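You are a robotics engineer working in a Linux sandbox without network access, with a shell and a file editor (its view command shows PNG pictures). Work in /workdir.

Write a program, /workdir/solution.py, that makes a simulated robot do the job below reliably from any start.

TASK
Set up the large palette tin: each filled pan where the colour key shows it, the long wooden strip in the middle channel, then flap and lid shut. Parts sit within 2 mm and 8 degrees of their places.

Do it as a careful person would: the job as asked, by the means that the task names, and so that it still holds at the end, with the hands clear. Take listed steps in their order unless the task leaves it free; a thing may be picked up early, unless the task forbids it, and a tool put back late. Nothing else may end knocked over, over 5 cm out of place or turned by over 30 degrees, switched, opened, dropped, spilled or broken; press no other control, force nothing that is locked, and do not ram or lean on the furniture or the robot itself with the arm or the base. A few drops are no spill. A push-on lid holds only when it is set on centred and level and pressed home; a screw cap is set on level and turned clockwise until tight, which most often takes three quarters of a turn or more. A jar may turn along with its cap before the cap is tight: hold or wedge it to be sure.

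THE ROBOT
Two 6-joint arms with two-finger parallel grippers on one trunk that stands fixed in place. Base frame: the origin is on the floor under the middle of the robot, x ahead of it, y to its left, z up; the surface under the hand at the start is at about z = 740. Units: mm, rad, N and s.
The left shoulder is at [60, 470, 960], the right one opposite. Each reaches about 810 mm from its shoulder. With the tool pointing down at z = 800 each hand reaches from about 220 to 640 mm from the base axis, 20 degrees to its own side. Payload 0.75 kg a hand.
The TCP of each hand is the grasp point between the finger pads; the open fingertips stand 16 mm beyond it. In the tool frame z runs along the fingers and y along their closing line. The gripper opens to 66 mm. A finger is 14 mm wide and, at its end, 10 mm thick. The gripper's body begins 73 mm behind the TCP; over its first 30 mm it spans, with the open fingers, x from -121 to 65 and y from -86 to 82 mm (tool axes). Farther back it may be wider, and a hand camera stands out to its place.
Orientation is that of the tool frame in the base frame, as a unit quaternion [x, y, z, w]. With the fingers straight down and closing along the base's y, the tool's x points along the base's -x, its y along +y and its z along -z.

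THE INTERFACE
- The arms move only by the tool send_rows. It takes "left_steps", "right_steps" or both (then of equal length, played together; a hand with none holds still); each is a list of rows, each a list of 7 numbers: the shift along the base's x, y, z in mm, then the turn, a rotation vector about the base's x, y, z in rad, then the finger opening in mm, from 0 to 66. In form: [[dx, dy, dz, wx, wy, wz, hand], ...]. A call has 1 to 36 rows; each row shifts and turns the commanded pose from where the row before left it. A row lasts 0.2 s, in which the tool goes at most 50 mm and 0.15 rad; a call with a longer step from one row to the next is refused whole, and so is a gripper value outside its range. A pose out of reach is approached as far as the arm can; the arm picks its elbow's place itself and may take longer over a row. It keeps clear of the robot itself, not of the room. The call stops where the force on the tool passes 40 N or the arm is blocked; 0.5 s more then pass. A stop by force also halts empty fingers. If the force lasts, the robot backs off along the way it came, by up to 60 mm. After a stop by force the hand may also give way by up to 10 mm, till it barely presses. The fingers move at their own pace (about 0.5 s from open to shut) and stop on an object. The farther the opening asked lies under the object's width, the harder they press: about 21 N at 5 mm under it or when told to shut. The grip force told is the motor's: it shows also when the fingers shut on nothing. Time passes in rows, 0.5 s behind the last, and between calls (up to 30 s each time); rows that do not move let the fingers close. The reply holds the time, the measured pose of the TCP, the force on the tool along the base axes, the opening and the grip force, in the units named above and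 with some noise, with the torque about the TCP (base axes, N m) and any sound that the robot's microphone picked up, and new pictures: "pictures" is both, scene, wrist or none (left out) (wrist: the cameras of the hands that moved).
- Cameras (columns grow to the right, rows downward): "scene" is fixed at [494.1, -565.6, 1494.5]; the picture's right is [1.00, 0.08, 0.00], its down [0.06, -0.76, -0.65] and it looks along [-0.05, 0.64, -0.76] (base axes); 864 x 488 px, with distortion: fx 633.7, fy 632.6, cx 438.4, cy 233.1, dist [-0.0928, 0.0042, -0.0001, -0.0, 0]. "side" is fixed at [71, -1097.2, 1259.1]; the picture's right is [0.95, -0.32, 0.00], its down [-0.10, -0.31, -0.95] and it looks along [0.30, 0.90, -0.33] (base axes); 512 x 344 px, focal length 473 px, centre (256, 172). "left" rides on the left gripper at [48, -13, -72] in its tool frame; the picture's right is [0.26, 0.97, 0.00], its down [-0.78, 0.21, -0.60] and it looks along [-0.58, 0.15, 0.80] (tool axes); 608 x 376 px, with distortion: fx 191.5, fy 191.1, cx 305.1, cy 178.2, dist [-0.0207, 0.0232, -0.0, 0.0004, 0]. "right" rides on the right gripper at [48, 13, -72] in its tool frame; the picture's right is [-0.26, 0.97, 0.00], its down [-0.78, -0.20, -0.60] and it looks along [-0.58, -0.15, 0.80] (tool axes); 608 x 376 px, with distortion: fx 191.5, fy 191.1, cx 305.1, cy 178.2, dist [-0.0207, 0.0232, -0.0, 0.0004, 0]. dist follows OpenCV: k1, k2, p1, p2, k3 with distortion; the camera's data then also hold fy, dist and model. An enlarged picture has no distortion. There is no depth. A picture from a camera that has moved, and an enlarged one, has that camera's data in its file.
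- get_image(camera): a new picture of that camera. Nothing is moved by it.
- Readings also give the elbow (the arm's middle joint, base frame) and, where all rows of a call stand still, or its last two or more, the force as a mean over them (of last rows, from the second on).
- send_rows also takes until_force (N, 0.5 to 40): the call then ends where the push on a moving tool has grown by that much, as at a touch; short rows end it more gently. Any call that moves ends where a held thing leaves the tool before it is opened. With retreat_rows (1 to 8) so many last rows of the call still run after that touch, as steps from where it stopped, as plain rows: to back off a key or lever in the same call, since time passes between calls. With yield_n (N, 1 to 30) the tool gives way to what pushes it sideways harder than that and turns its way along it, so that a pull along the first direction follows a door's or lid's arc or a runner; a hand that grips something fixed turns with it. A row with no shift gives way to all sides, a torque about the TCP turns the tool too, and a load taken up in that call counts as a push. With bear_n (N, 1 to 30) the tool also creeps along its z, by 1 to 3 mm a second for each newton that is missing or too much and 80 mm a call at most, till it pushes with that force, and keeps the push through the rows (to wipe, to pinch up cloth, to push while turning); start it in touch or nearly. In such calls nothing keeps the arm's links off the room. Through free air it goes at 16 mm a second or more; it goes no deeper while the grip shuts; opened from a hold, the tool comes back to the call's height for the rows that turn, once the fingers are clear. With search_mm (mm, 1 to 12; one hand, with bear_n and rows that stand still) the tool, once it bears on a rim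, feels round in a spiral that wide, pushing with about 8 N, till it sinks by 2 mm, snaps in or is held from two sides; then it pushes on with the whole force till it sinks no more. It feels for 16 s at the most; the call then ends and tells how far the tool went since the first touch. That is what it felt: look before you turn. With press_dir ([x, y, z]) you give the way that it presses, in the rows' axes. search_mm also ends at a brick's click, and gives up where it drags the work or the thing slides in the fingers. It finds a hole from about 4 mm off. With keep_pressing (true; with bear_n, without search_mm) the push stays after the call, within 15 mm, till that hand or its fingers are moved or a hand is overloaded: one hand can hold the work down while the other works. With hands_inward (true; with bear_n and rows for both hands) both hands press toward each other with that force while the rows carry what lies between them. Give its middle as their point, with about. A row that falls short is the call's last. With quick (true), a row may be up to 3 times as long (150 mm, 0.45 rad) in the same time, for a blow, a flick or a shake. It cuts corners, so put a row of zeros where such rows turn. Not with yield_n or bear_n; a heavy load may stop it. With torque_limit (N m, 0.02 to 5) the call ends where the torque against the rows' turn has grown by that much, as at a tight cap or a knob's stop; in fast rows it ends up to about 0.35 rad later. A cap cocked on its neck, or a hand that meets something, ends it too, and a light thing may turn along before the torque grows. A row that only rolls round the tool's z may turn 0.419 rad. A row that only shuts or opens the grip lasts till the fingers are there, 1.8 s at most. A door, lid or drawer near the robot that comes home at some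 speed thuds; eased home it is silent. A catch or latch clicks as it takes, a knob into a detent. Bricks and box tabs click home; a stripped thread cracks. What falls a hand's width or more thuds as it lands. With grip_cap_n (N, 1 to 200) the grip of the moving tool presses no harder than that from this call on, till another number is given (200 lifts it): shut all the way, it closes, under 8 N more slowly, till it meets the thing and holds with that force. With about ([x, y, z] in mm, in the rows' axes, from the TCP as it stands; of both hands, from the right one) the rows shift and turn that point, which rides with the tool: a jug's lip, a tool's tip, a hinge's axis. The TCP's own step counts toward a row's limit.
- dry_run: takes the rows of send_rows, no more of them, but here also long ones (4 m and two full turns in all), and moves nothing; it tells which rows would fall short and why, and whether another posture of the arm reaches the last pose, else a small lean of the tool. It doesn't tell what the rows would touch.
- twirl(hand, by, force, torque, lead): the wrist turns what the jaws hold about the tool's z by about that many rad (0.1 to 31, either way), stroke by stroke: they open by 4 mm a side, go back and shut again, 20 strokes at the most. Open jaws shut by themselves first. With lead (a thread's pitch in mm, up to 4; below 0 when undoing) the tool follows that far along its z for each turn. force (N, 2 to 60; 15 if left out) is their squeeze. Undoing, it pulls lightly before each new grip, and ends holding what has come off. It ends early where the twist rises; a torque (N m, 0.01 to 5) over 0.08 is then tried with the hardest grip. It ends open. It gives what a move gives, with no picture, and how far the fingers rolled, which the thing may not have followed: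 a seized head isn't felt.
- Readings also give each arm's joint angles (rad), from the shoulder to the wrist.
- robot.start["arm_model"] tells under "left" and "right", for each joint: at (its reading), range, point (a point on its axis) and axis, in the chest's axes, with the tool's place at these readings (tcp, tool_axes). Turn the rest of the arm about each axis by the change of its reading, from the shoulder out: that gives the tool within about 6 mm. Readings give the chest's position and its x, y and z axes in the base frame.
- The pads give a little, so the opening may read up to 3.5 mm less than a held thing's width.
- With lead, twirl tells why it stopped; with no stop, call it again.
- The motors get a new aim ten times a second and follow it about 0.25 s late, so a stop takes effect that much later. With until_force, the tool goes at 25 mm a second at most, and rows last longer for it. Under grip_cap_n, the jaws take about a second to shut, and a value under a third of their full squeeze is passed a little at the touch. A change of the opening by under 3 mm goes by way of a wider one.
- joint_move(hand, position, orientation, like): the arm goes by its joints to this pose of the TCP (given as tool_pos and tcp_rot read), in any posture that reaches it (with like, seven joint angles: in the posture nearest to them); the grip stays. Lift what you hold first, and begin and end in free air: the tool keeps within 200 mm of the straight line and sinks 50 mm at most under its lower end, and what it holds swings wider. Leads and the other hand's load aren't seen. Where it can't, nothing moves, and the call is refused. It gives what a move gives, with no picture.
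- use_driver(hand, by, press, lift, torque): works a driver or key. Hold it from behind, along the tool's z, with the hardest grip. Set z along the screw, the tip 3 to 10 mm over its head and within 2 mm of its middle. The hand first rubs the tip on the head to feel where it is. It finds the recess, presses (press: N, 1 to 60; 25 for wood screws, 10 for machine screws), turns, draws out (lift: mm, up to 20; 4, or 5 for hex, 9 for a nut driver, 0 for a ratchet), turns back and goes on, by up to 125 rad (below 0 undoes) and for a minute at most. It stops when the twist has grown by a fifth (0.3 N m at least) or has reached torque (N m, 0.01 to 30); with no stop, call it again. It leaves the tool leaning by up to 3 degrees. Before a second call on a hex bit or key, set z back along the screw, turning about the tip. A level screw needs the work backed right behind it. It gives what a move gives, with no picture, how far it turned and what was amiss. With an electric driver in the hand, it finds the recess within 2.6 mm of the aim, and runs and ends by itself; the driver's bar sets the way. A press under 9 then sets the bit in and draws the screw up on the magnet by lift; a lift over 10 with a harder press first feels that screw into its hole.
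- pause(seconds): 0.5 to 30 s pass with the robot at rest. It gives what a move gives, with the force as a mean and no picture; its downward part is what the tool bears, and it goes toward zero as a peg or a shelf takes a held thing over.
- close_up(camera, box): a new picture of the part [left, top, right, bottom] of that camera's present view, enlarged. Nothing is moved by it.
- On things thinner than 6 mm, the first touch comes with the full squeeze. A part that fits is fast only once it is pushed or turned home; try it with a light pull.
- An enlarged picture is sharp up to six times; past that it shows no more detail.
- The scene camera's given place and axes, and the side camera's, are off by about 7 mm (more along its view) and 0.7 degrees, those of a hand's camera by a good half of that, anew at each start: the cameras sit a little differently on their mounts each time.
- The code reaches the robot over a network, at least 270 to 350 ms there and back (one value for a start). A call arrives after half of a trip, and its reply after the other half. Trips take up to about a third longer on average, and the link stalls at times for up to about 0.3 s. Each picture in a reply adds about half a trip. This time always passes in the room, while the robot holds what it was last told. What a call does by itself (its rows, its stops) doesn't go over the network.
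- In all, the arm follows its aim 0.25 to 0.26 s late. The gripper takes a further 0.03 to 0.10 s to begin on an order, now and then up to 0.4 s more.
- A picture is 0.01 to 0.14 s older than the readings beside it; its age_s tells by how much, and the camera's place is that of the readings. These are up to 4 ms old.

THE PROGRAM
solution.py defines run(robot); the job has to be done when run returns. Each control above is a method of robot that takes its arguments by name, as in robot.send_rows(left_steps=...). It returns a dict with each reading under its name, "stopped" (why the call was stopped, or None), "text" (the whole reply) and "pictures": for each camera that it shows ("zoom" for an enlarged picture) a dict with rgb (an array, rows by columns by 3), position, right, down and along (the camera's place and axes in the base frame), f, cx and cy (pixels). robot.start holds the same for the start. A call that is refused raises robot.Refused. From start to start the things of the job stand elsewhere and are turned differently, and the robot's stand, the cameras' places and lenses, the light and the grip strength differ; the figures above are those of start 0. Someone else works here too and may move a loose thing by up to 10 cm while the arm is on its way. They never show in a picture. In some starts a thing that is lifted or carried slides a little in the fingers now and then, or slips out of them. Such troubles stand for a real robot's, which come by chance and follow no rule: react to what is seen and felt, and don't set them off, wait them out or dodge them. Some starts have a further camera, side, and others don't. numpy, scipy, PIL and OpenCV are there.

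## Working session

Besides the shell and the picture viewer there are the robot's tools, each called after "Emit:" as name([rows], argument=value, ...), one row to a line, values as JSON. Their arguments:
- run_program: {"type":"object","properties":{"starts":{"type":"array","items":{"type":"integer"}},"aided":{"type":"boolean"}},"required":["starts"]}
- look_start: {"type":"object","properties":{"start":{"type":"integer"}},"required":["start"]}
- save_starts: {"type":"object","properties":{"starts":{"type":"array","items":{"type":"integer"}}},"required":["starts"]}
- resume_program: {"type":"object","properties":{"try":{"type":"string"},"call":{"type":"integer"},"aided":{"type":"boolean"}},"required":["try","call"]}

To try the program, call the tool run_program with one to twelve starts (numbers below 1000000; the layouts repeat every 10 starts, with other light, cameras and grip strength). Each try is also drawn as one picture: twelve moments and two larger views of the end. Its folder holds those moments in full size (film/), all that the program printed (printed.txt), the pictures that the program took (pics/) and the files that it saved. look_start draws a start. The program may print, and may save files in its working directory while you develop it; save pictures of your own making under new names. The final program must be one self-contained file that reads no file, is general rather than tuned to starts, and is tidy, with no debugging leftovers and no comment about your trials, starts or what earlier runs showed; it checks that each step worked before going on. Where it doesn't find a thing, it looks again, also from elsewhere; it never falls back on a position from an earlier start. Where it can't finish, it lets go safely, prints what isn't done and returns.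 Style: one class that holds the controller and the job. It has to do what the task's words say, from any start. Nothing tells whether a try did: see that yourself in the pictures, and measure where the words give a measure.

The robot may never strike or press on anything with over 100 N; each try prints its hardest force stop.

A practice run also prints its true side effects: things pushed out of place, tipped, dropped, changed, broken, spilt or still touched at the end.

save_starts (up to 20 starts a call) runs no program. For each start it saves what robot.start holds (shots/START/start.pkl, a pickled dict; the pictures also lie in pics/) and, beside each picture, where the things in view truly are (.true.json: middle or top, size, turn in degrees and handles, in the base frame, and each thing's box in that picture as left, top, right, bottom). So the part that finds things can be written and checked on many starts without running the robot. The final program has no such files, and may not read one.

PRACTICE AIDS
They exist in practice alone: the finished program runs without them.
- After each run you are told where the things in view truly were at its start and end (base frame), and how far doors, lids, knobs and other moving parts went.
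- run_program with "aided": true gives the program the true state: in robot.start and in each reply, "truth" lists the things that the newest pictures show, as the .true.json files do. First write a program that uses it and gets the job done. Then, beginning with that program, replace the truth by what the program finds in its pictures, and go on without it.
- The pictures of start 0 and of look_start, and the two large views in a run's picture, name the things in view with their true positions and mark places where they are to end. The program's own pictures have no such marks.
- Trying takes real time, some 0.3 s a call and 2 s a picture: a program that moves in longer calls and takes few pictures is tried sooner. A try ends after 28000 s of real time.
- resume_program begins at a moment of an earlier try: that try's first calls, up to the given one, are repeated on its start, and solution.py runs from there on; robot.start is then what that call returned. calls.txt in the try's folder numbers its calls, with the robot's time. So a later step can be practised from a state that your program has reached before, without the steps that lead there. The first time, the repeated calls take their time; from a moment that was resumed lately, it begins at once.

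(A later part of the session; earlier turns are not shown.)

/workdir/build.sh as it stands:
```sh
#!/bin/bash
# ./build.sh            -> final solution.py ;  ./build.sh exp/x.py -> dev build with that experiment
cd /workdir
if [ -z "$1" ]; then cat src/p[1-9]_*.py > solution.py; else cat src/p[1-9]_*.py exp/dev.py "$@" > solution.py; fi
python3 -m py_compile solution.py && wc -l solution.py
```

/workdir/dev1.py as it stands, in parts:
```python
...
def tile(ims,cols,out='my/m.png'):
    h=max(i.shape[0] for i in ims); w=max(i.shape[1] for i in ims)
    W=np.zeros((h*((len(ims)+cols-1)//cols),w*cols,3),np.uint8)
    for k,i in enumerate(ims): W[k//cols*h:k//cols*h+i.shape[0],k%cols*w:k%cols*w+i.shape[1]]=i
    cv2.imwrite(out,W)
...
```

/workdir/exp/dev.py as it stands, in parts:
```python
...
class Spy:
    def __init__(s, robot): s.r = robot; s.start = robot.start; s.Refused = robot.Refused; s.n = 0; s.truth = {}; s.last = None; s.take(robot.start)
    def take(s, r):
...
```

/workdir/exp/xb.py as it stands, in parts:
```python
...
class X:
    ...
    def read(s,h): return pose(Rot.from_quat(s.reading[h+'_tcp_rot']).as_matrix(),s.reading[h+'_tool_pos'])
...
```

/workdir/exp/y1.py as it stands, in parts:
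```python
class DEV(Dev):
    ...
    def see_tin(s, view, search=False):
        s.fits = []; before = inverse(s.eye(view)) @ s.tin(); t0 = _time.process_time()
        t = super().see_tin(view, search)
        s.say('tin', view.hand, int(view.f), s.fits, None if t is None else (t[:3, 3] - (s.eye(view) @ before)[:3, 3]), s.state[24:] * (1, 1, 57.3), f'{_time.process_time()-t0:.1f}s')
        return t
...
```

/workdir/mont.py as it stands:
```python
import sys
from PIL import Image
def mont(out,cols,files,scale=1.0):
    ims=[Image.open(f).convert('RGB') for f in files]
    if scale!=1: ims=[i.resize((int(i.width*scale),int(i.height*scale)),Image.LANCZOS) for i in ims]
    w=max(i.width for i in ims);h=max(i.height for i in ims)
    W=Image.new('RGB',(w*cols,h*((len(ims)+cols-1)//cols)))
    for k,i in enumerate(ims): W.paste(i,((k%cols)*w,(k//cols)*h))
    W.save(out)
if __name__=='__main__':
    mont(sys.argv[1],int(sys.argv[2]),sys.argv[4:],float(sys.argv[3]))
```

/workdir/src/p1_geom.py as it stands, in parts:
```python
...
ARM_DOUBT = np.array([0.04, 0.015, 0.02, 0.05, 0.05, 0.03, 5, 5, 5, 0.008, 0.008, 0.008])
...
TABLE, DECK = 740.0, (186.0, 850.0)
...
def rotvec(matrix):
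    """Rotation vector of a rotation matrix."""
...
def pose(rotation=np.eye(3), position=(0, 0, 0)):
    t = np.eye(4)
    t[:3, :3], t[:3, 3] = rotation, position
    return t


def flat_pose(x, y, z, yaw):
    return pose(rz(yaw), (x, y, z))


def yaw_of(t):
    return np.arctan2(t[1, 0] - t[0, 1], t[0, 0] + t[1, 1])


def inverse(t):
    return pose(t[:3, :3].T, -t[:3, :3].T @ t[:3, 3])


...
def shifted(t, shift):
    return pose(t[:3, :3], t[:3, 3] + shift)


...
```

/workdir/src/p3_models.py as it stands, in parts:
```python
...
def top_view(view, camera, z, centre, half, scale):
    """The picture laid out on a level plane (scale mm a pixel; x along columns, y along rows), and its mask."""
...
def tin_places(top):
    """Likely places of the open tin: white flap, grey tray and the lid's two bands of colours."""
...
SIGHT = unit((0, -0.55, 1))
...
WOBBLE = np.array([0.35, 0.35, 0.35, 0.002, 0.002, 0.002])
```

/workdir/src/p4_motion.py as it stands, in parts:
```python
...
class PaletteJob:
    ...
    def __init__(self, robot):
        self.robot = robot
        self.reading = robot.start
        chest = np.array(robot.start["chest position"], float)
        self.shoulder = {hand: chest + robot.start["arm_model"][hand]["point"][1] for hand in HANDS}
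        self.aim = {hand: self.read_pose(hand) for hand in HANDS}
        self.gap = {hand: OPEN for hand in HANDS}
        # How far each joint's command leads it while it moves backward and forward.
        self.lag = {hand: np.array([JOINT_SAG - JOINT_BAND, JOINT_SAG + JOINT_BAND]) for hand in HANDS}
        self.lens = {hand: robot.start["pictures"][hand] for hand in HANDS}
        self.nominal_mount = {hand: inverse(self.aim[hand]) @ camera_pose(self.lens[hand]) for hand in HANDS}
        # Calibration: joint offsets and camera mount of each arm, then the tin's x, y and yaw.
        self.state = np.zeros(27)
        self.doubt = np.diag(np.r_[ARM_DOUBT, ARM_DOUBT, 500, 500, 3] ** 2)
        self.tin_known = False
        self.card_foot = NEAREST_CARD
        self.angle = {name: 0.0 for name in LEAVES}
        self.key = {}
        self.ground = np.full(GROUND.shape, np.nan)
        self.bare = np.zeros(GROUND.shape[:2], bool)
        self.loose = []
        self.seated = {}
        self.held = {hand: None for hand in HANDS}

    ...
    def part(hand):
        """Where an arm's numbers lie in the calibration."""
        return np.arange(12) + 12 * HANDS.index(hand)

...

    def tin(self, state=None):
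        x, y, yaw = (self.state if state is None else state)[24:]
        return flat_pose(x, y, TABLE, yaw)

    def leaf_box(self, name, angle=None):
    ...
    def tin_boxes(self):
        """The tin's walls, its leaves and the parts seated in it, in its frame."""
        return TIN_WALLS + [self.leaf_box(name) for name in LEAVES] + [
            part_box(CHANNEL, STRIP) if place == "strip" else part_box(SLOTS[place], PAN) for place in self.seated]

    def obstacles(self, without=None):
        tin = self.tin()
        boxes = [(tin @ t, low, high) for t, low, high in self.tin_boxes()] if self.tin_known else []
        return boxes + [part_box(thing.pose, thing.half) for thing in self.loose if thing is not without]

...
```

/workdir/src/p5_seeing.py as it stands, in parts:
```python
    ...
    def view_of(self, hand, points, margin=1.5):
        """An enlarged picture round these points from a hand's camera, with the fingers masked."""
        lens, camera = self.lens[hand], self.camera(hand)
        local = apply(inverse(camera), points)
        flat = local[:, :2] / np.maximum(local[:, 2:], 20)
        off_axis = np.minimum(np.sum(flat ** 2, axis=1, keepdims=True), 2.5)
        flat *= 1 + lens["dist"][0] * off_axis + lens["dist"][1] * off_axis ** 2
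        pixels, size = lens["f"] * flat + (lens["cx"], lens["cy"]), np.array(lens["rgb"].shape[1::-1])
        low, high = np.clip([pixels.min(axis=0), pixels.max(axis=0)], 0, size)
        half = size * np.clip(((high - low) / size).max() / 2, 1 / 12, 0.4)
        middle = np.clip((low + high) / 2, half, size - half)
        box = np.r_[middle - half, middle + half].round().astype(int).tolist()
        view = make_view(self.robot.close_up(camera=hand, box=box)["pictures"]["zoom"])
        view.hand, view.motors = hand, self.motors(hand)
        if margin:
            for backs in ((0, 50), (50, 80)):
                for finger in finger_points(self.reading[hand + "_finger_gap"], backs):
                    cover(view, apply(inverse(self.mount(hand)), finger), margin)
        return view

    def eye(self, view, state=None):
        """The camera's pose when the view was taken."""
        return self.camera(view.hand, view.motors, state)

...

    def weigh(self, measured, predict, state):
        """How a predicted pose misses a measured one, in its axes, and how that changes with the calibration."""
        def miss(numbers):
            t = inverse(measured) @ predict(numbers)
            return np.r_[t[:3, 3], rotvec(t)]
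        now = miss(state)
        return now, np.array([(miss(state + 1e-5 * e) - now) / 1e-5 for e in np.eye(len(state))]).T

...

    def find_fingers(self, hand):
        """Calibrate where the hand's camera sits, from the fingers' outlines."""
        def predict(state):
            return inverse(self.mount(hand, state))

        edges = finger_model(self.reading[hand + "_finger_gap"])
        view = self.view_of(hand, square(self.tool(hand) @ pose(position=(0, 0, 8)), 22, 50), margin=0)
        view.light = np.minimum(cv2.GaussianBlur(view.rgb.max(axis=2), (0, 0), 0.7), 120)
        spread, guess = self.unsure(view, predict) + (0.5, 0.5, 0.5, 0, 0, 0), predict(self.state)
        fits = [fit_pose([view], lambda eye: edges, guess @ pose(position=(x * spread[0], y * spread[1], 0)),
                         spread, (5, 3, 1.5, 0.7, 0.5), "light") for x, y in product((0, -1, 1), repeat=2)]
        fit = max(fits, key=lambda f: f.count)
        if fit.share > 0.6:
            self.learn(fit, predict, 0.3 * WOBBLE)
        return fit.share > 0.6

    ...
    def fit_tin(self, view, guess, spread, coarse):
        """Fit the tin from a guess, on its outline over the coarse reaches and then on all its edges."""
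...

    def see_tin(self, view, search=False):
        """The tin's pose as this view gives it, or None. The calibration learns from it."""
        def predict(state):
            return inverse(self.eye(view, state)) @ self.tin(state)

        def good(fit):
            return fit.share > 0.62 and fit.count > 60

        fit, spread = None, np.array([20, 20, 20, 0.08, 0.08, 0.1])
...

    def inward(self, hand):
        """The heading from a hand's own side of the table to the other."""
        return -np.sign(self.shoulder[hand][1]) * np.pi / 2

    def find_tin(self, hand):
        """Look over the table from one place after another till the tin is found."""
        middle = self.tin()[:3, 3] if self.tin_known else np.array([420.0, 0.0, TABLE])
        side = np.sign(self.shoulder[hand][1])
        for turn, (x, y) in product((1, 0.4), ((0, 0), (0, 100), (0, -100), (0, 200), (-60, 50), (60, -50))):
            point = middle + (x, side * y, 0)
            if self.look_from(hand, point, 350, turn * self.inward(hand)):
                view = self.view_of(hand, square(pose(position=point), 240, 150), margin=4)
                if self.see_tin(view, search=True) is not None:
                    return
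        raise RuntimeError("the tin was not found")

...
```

Emit:
run_program(starts=[0])

```text
start 0: the program crashed; ended at 108 s after 48 calls; force stops 0; side effects: none; picture: runs/014_start0/film.png
truly, at the start (base frame, mm): large palette tin middle [434.0, -51.0, 748.0], turned -89.0 degrees; filled pan middle [250.0, 48.0, 745.0], turned 48.0 degrees; filled pan middle [331.0, -127.0, 745.0], turned 157.0 degrees; filled pan middle [441.0, 114.0, 745.0], turned -149.0 degrees; filled pan middle [284.0, -80.0, 745.0], turned 42.0 degrees; filled pan middle [522.0, -162.0, 745.0], turned -85.0 degrees; filled pan middle [285.0, -204.0, 745.0], turned 85.0 degrees; filled pan middle [269.0, 125.0, 745.0], turned -70.0 degrees; filled pan middle [323.0, 79.0, 745.0], turned -160.0 degrees; filled pan middle [460.0, -169.0, 745.0], turned -65.0 degrees; filled pan middle [433.0, -227.0, 745.0], turned 94.0 degrees; filled pan middle [580.0, -189.0, 745.0], turned 66.0 degrees; filled pan middle [380.0, -179.0, 745.0], turned -61.0 degrees; filled pan middle [563.0, 106.0, 745.0], turned 106.0 degrees; long wooden strip middle [444.0, 67.0, 745.0], turned 3.0 degrees; large tin flap middle [337.0, -54.0, 757.0], turned to 180.0 degrees (shut 0.0, open 180.0)
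truly, at the end (base frame, mm): large palette tin middle [434.0, -51.0, 748.0], turned -89.0 degrees; filled pan middle [250.0, 48.0, 745.0], turned 48.0 degrees; filled pan middle [331.0, -127.0, 745.0], turned 157.0 degrees; filled pan middle [441.0, 114.0, 745.0], turned -149.0 degrees; filled pan middle [284.0, -80.0, 745.0], turned 42.0 degrees; filled pan middle [522.0, -162.0, 745.0], turned -85.0 degrees; filled pan middle [285.0, -204.0, 745.0], turned 85.0 degrees; filled pan middle [269.0, 125.0, 745.0], turned -70.0 degrees; filled pan middle [323.0, 79.0, 745.0], turned -160.0 degrees; filled pan middle [460.0, -169.0, 745.0], turned -65.0 degrees; filled pan middle [433.0, -227.0, 745.0], turned 94.0 degrees; filled pan middle [580.0, -189.0, 745.0], turned 66.0 degrees; filled pan middle [380.0, -179.0, 745.0], turned -61.0 degrees; filled pan middle [563.0, 106.0, 745.0], turned 106.0 degrees; long wooden strip middle [444.0, 67.0, 745.0], turned 3.0 degrees; thumb nut middle [295.0, -353.0, 746.0], turned -90.0 degrees
truly, parts that move: large tin flap turns from 0 (shut) to 180 (open) degrees: 180 at the start, 180 to 180 on the way, 180 at the end; large tin lid turns from 0 (shut) to 180 (open) degrees: 180 at the start, 180 to 180 on the way, 180 at the end
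 27.   14.8 -14.2   3.   -3.9  -5.    3.   -6.5   5. ] [15.5  3.   4.8  1.5  2.3  5.   0.3  0.2  0.2  1.5  2.3  1.7]
[67s #31] tin right 531 ['0.96/265'] [ 1.3 -0.7 -0.1] [452.9 -73.4  -2.3] 0.0s
[71s #33] tin right 519 ['0.74/73', '1.00/98'] [ 0.8 -3.6  0.3] [449.3 -69.8  -1.3] 0.0s
[76s #35] tin right 519 ['0.99/275'] [-0.4 -1.1  0.1] [448.  -68.7  -1.2] 0.0s
[80s #37] tin right 515 ['0.99/222'] [ 0.4 -1.1  0.3] [447.8 -68.9  -1.2] 0.0s
[84s #39] tin right 536 ['1.00/55'] None [447.8 -68.9  -1.2] 0.0s
[93s #42] tin left 517 ['0.04/3', '0.16/10'] None [447.8 -68.9  -1.2] 0.0s
[98s #44] tin left 522 ['0.18/53', '0.17/47'] None [447.8 -68.9  -1.2] 0.0s
[103s #46] tin left 544 ['0.11/30', '0.26/71'] None [447.8 -68.9  -1.2] 0.0s
[107s #48] tin left 522 ['0.36/24', '0.41/27'] None [447.8 -68.9  -1.2] 0.0s
[107s #48] foot 634.0
1 [320.6  81.9 740.3] 111 128 0.72 [ 39.2 -44.5  44.1] [ 40.9 -46.   44.2]
11 [ 530.5 -183.2  741.2] 3 167 0.98 [44.6 50.4 -7. ] [ 46.6  51.1 -11.4]
12 [ 293.6 -216.   740.6] 172 143 0.7 [ 27.6  41.6 -42.6] [ 30.2  44.2 -42.8]
2 [ 468.3 -187.9  739.9] 23 123 0.65 [25.6 17.7 22.7] [31.3 16.  25. ]
3 [ 439.1 -244.5  739.8] 2 165 0.81 [57.7  3.4 25.8] [60.6  0.5 29.1]
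4 [ 587.  -212.9  739.9] 153 173 0.97 [38.4 -1.2 -1.3] [41.  -1.7 -3.6]
5 [ 387.6 -194.5  740. ] 27 123 0.61 [14.   0.7  0.2] [16.   0.6 -0.8]
6 [557.6 114.4 741. ] 16 125 0.62 [69.  -0.   2.7] [66.9  0.2 -4.5]
9 [437.7 120.1 740.6] 123 147 0.72 [45.8 47.4 69.2] [45.8 43.1 63.3]
strip [447.5  74.6 739.1] 95 134 0.93 0 None
Traceback (most recent call last):
  File "solution.py", line 1091, in run
    finally: job.dump()
             ~~~~~~~~^^
  File "solution.py", line 1083, in dump
    pickle.dump(dict(log=LOG, state=s.state, doubt=s.doubt, mount=s.nominal_mount, shoulder=s.shoulder, key=s.key, ground=s.ground.astype(np.float16), bare=s.bare,
    ~~~~~~~~~~~^^^^^^^^^^^^^^^^^^^^^^^^^^^^^^^^^^^^^^^^^^^^^^^^^^^^^^^^^^^^^^^^^^^^^^^^^^^^^^^^^^^^^^^^^^^^^^^^^^^^^^^^^^^^^^^^^^^^^^^^^^^^^^^^^^^^^^^^^^^^^^^^^^^^
AttributeError: Can't get local object 'Spy.__getattr__.<locals>.g'
```

```bash
cd /workdir; cat runs/014_start0/printed.txt | cut -c1-260 | head -30; sed -i 's/s.r = robot; s.start/s.now = None; s.r = robot; s.start/' exp/dev.py; python3 mont.py my/m.png 4 0.55 $(ls runs/014_start0/pics/*zoom.png | head -16)
```

```text
[8s #4] tin left 239 ['0.85/599', '0.27/196', '0.43/291', '0.42/283', '0.21/154'] [444.5 -51.1 -30.4] [410.  -53.6   0.1] 1.2s
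[8s #5] fingers left True [ 2.6 -2.8  7.1 -0.7 -0.8  0.6]
[14s #7] tin left 487 ['0.38/222', '0.99/562'] [ 4.7 -2.3  2.3] [410.5 -59.    1.4] 0.0s
[19s #9] tin left 418 ['0.51/265', '0.98/505'] [-2.  -0.8 -0.9] [412.8 -60.1   0.5] 0.1s
[25s #11] tin left 379 ['0.96/551'] [ 0.8 -1.  -0.3] [417.7 -56.5   1. ] 0.0s
[29s #13] tin left 239 ['0.94/457'] [-0.2 -0.8 -0.5] [425.6 -51.4   1.7] 0.0s
[31s #15] tin left 239 ['0.96/408'] [ 0.  -0.7 -0.8] [434.9 -45.    2.7] 0.0s
[31s #15] left [ 45.1  -6.9  11.6 -68.1  40.6  -4.9   2.   -2.5   7.2   3.    5.3   2. ] [19.8  2.8  4.9  1.4  2.4  4.4  0.3  0.2  0.2  1.4  2.1  1.5]
[40s #18] tin right 248 ['0.50/325', '0.47/329', '0.94/657', '0.24/172', '0.44/293', '0.19/129', '0.20/133'] [10.3  2.6  0.7] [428.  -44.9   1. ] 1.1s
[40s #19] fingers right True [ 2.  -4.  -5.2  1.4  1.4  6. ]
[46s #21] tin right 463 ['0.79/434'] [-0.2  1.1  0. ] [421.9 -48.    1.4] 0.0s
[50s #23] tin right 409 ['0.92/504'] [ 1.7 -1.2 -1.4] [424.9 -51.5   1.3] 0.0s
[56s #25] tin right 370 ['1.00/583'] [ 1.5  0.6 -1. ] [431.9 -56.5   0.5] 0.0s
[60s #27] tin right 262 ['0.94/395'] [ 1.4  0.3 -0.3] [448.7 -70.5  -1.9] 0.0s
[62s #29] tin right 239 ['0.93/393'] [-0.2  0.3 -0.5] [450.1 -71.9  -2. ] 0.0s
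[62s #29] right [-63.1  -5.8  14.2  27.   14.8 -14.2   3.   -3.9  -5.    3.   -6.5   5. ] [15.5  3.   4.8  1.5  2.3  5.   0.3  0.2  0.2  1.5  2.3  1.7]
[67s #31] tin right 531 ['0.96/265'] [ 1.3 -0.7 -0.1] [452.9 -73.4  -2.3] 0.0s
[71s #33] tin right 519 ['0.74/73', '1.00/98'] [ 0.8 -3.6  0.3] [449.3 -69.8  -1.3] 0.0s
[76s #35] tin right 519 ['0.99/275'] [-0.4 -1.1  0.1] [448.  -68.7  -1.2] 0.0s
[80s #37] tin right 515 ['0.99/222'] [ 0.4 -1.1  0.3] [447.8 -68.9  -1.2] 0.0s
[84s #39] tin right 536 ['1.00/55'] None [447.8 -68.9  -1.2] 0.0s
[93s #42] tin left 517 ['0.04/3', '0.16/10'] None [447.8 -68.9  -1.2] 0.0s
[98s #44] tin left 522 ['0.18/53', '0.17/47'] None [447.8 -68.9  -1.2] 0.0s
[103s #46] tin left 544 ['0.11/30', '0.26/71'] None [447.8 -68.9  -1.2] 0.0s
[107s #48] tin left 522 ['0.36/24', '0.41/27'] None [447.8 -68.9  -1.2] 0.0s
[107s #48] foot 634.0
1 [320.6  81.9 740.3] 111 128 0.72 [ 39.2 -44.5  44.1] [ 40.9 -46.   44.2]
11 [ 530.5 -183.2  741.2] 3 167 0.98 [44.6 50.4 -7. ] [ 46.6  51.1 -11.4]
12 [ 293.6 -216.   740.6] 172 143 0.7 [ 27.6  41.6 -42.6] [ 30.2  44.2 -42.8]
2 [ 468.3 -187.9  739.9] 23 123 0.65 [25.6 17.7 22.7] [31.3 16.  25. ]
```

View /workdir/my/m.png

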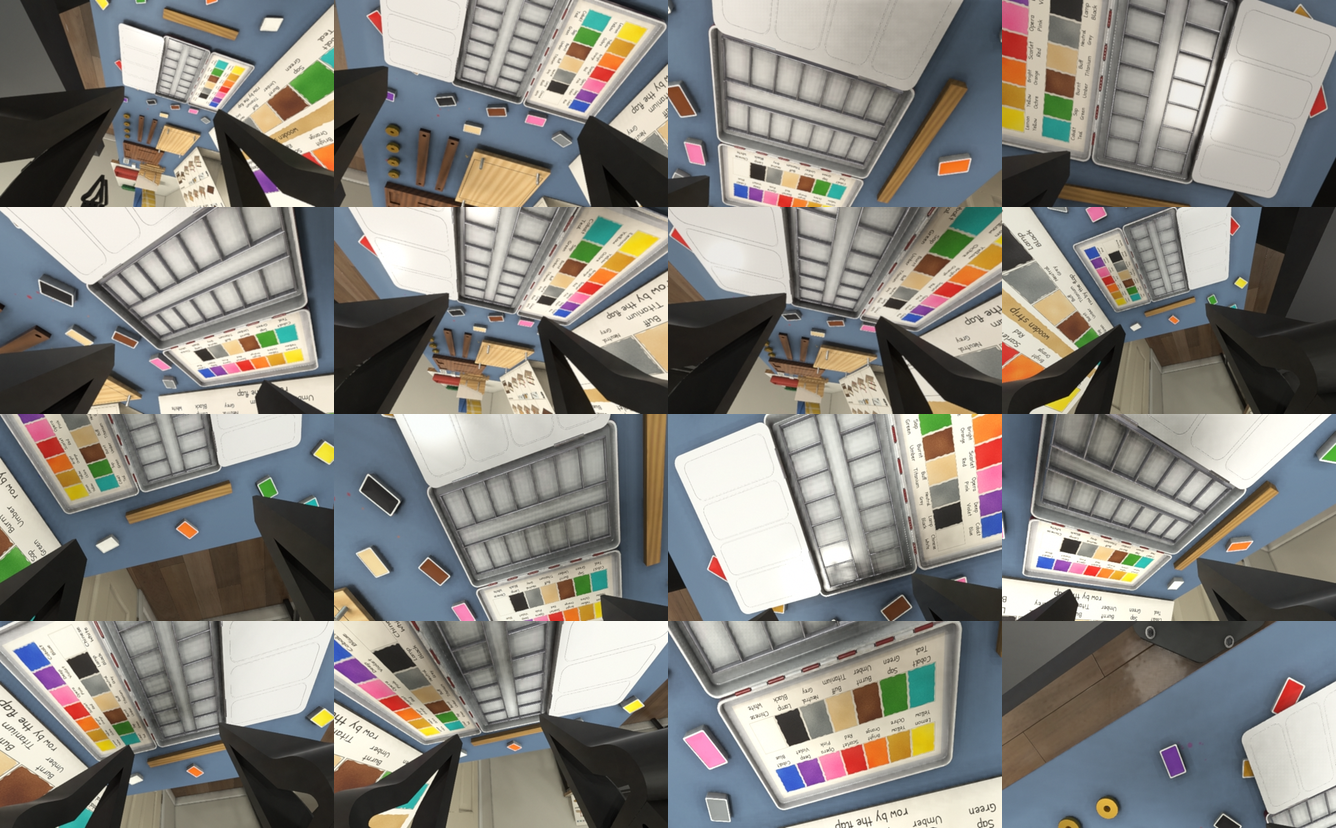

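```bash
cd /workdir; python3 - <<'E'
p='src/p4_motion.py'; s=open(p).read()
s=s.replace("""        # Calibration: joint offsets and camera mount of each arm, then the tin's x, y and yaw.
        self.state = np.zeros(27)
        self.doubt = np.diag(np.r_[ARM_DOUBT, ARM_DOUBT, 500, 500, 3] ** 2)
        self.tin_known = False
""","""        # Calibration: joint offsets and camera mount of each arm, then x, y and yaw of each stand of the tin.
        self.state = np.zeros(24)
        self.doubt = np.diag(np.r_[ARM_DOUBT, ARM_DOUBT] ** 2)
        self.sightings = []
""")
s=s.replace("""    def tin(self, state=None):
        x, y, yaw = (self.state if state is None else state)[24:]
        return flat_pose(x, y, TABLE, yaw)
""","""    @property
    def stands(self):
        \"\"\"In how many places the tin has been seen to stand.\"\"\"
        return (len(self.state) - 24) // 3

    def tin(self, state=None, stand=-1):
        x, y, yaw = (self.state if state is None else state)[24:].reshape(-1, 3)[stand]
        return flat_pose(x, y, TABLE, yaw)
""")
s=s.replace("""        tin = self.tin()
        boxes = [(tin @ t, low, high) for t, low, high in self.tin_boxes()] if self.tin_known else []
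""","""        boxes = [(self.tin() @ t, low, high) for t, low, high in self.tin_boxes()] if self.stands else []
""")
open(p,'w').write(s)
p='src/p5_seeing.py'; s=open(p).read()
a=s.index("    def weigh("); b=s.index("    def find_fingers")
s=s[:a]+'''    def sighting(self, hand, measured, predict):
        """A pose measured in a hand's camera, with predict(state) for what the calibration makes of it."""
        used = np.r_[self.part(hand), np.arange(24, len(self.state))[-3:]]
        return SimpleNamespace(pose=measured, predict=predict, used=used, noise=None)

    def weigh(self, sighting):
        """How the prediction misses a sighting, in its axes, and how that changes with the calibration."""
        def miss(state):
            t = inverse(sighting.pose) @ sighting.predict(state)
            return np.r_[t[:3, 3], rotvec(t)]

        now, slope = miss(self.state), np.zeros((6, len(self.state)))
        for i in sighting.used:
            slope[:, i] = (miss(self.state + 1e-5 * (np.arange(len(self.state)) == i)) - now) / 1e-5
        return now, slope

    def unsure(self, hand, predict):
        """The doubt (mm and rad, its own axes) in a pose that the calibration predicts."""
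        _, slope = self.weigh(self.sighting(hand, predict(self.state), predict))
        return np.sqrt(np.diag(slope @ self.doubt @ slope.T))

    def surprise(self, sighting):
        miss, slope = self.weigh(sighting)
        return miss @ np.linalg.solve(slope @ self.doubt @ slope.T + sighting.noise, miss)

    def learn(self, sighting):
        """Fit the calibration anew to its first and its latest sightings."""
        self.sightings.append(sighting)
        del self.sightings[20:-20]
        prior = np.r_[ARM_DOUBT, ARM_DOUBT, np.tile((1e4, 1e4, 1e2), self.stands)] ** -2
        for _ in range(8):
            information, pull = np.diag(prior), -prior * self.state
            for seen in self.sightings:
                miss, slope = self.weigh(seen)
                weight = np.linalg.inv(seen.noise)
                weight /= 1 + miss @ weight @ miss / 40
                information += slope.T @ weight @ slope
                pull -= slope.T @ weight @ miss
            self.doubt = np.linalg.inv(information)
            self.state = self.state + self.doubt @ pull
            if pull @ self.doubt @ pull < 2:
                break

'''+s[b:]
s=s.replace("self.unsure(view, predict) + (0.5","self.unsure(hand, predict) + (0.5")
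s=s.replace("""            self.learn(fit, predict, 0.3 * WOBBLE)
""","""            sighting = self.sighting(hand, fit.pose, predict)
            sighting.noise = fit_noise(fit, 0.3 * WOBBLE)
            self.learn(sighting)
""")
a=s.index("    def see_tin("); b=s.index("    def inward")
s=s[:a]+'''    def search_tin(self, view):
        """Fit the tin wherever it is in the view."""
        camera, spread = self.eye(view), (25, 25, 15, 0.06, 0.06, 0.15)
        ray = camera[:3, :3] @ SIGHT
        top = top_view(view, camera, TABLE + 12, camera[:3, 3] + ray * (TABLE - camera[2, 3]) / ray[2], 330, 3.0)
        fits = [self.fit_tin(view, inverse(camera) @ shifted(t, (0, 0, -12)), spread, (12, 8, 5, 3))
                for _, t in tin_places(top)]
        return max([f for f in fits if f.share > 0.7 and f.count > 200], key=lambda f: f.count, default=None)

    def see_tin(self, view, search=False):
        """The tin's pose as this view gives it, or None. The calibration learns from it."""
        def in_camera(stand):
            return lambda state: inverse(self.eye(view, state)) @ self.tin(state, stand)

        def sighted():
            sighting = self.sighting(view.hand, fit.pose, in_camera(self.stands - 1))
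            sighting.noise = fit_noise(fit, WOBBLE)
            return sighting

        fit = None
        if self.stands:
            guess = in_camera(-1)(self.state)
            spread = self.unsure(view.hand, in_camera(-1)) + (4, 4, 0.8, 0.004, 0.004, 0.04)
            fit = self.fit_tin(view, guess, spread, ())
            if fit.share < 0.85:
                fit = max(fit, self.fit_tin(view, guess, spread, (9, 6, 4)), key=lambda f: f.count)
            fit = fit if fit.share > 0.66 and fit.count > 60 else None
        if search and fit is None:
            fit = self.search_tin(view)
        if fit is None:
            return None
        if not self.stands or self.surprise(sighted()) > 40:
            t = self.eye(view) @ fit.pose
            self.state = np.r_[self.state, t[0, 3], t[1, 3], yaw_of(t)]
        self.learn(sighted())
        return self.eye(view) @ fit.pose

'''+s[b:]
s=s.replace("if self.tin_known else np","if self.stands else np")
s=s.replace("""        low, high = np.clip([pixels.min(axis=0), pixels.max(axis=0)], 0, size)
        half = size * np.clip(((high - low) / size).max() / 2, 1 / 12, 0.4)""","""        low, high = np.clip([pixels.min(axis=0), pixels.max(axis=0)], 0, size * (1, 0.6))
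        half = size * np.clip(((high - low) / size).max() / 2, 1 / 12, 0.32)""")
open(p,'w').write(s)
p='src/p2_edges.py'; s=open(p).read()
s+='''

def fit_noise(fit, wobble):
    """The covariance of a fitted pose in its own axes, with the camera's pose wobbling by so much."""
    turn, place = fit.pose[:3, :3].T, fit.pose[:3, 3]
    lever = np.block([[turn, turn @ np.cross(np.eye(3), place).T], [np.zeros((3, 3)), turn]]) * wobble
    return np.linalg.inv(fit.information / 4 + np.diag([1e-3] * 3 + [10] * 3)) + lever @ lever.T
'''
open(p,'w').write(s)
p='exp/y1.py'; s=open(p).read()
s=s.replace("before = inverse(s.eye(view)) @ s.tin();","before = inverse(s.eye(view)) @ s.tin() if s.stands else np.eye(4);").replace("s.state[24:] * (1, 1, 57.3)","s.stands, s.state[-3:] * (1, 1, 57.3)")
open(p,'w').write(s)
E
python3 - <<'E'
import numpy as np
p=np.array([1.,2,3]);w=np.array([.1,.2,-.4]); print(np.cross(np.eye(3),p).T@w,np.cross(w,p))
E
./build.sh exp/y1.py
```

```text
[ 1.4 -0.7  0. ] [ 1.4 -0.7  0. ]
1145 solution.py
```

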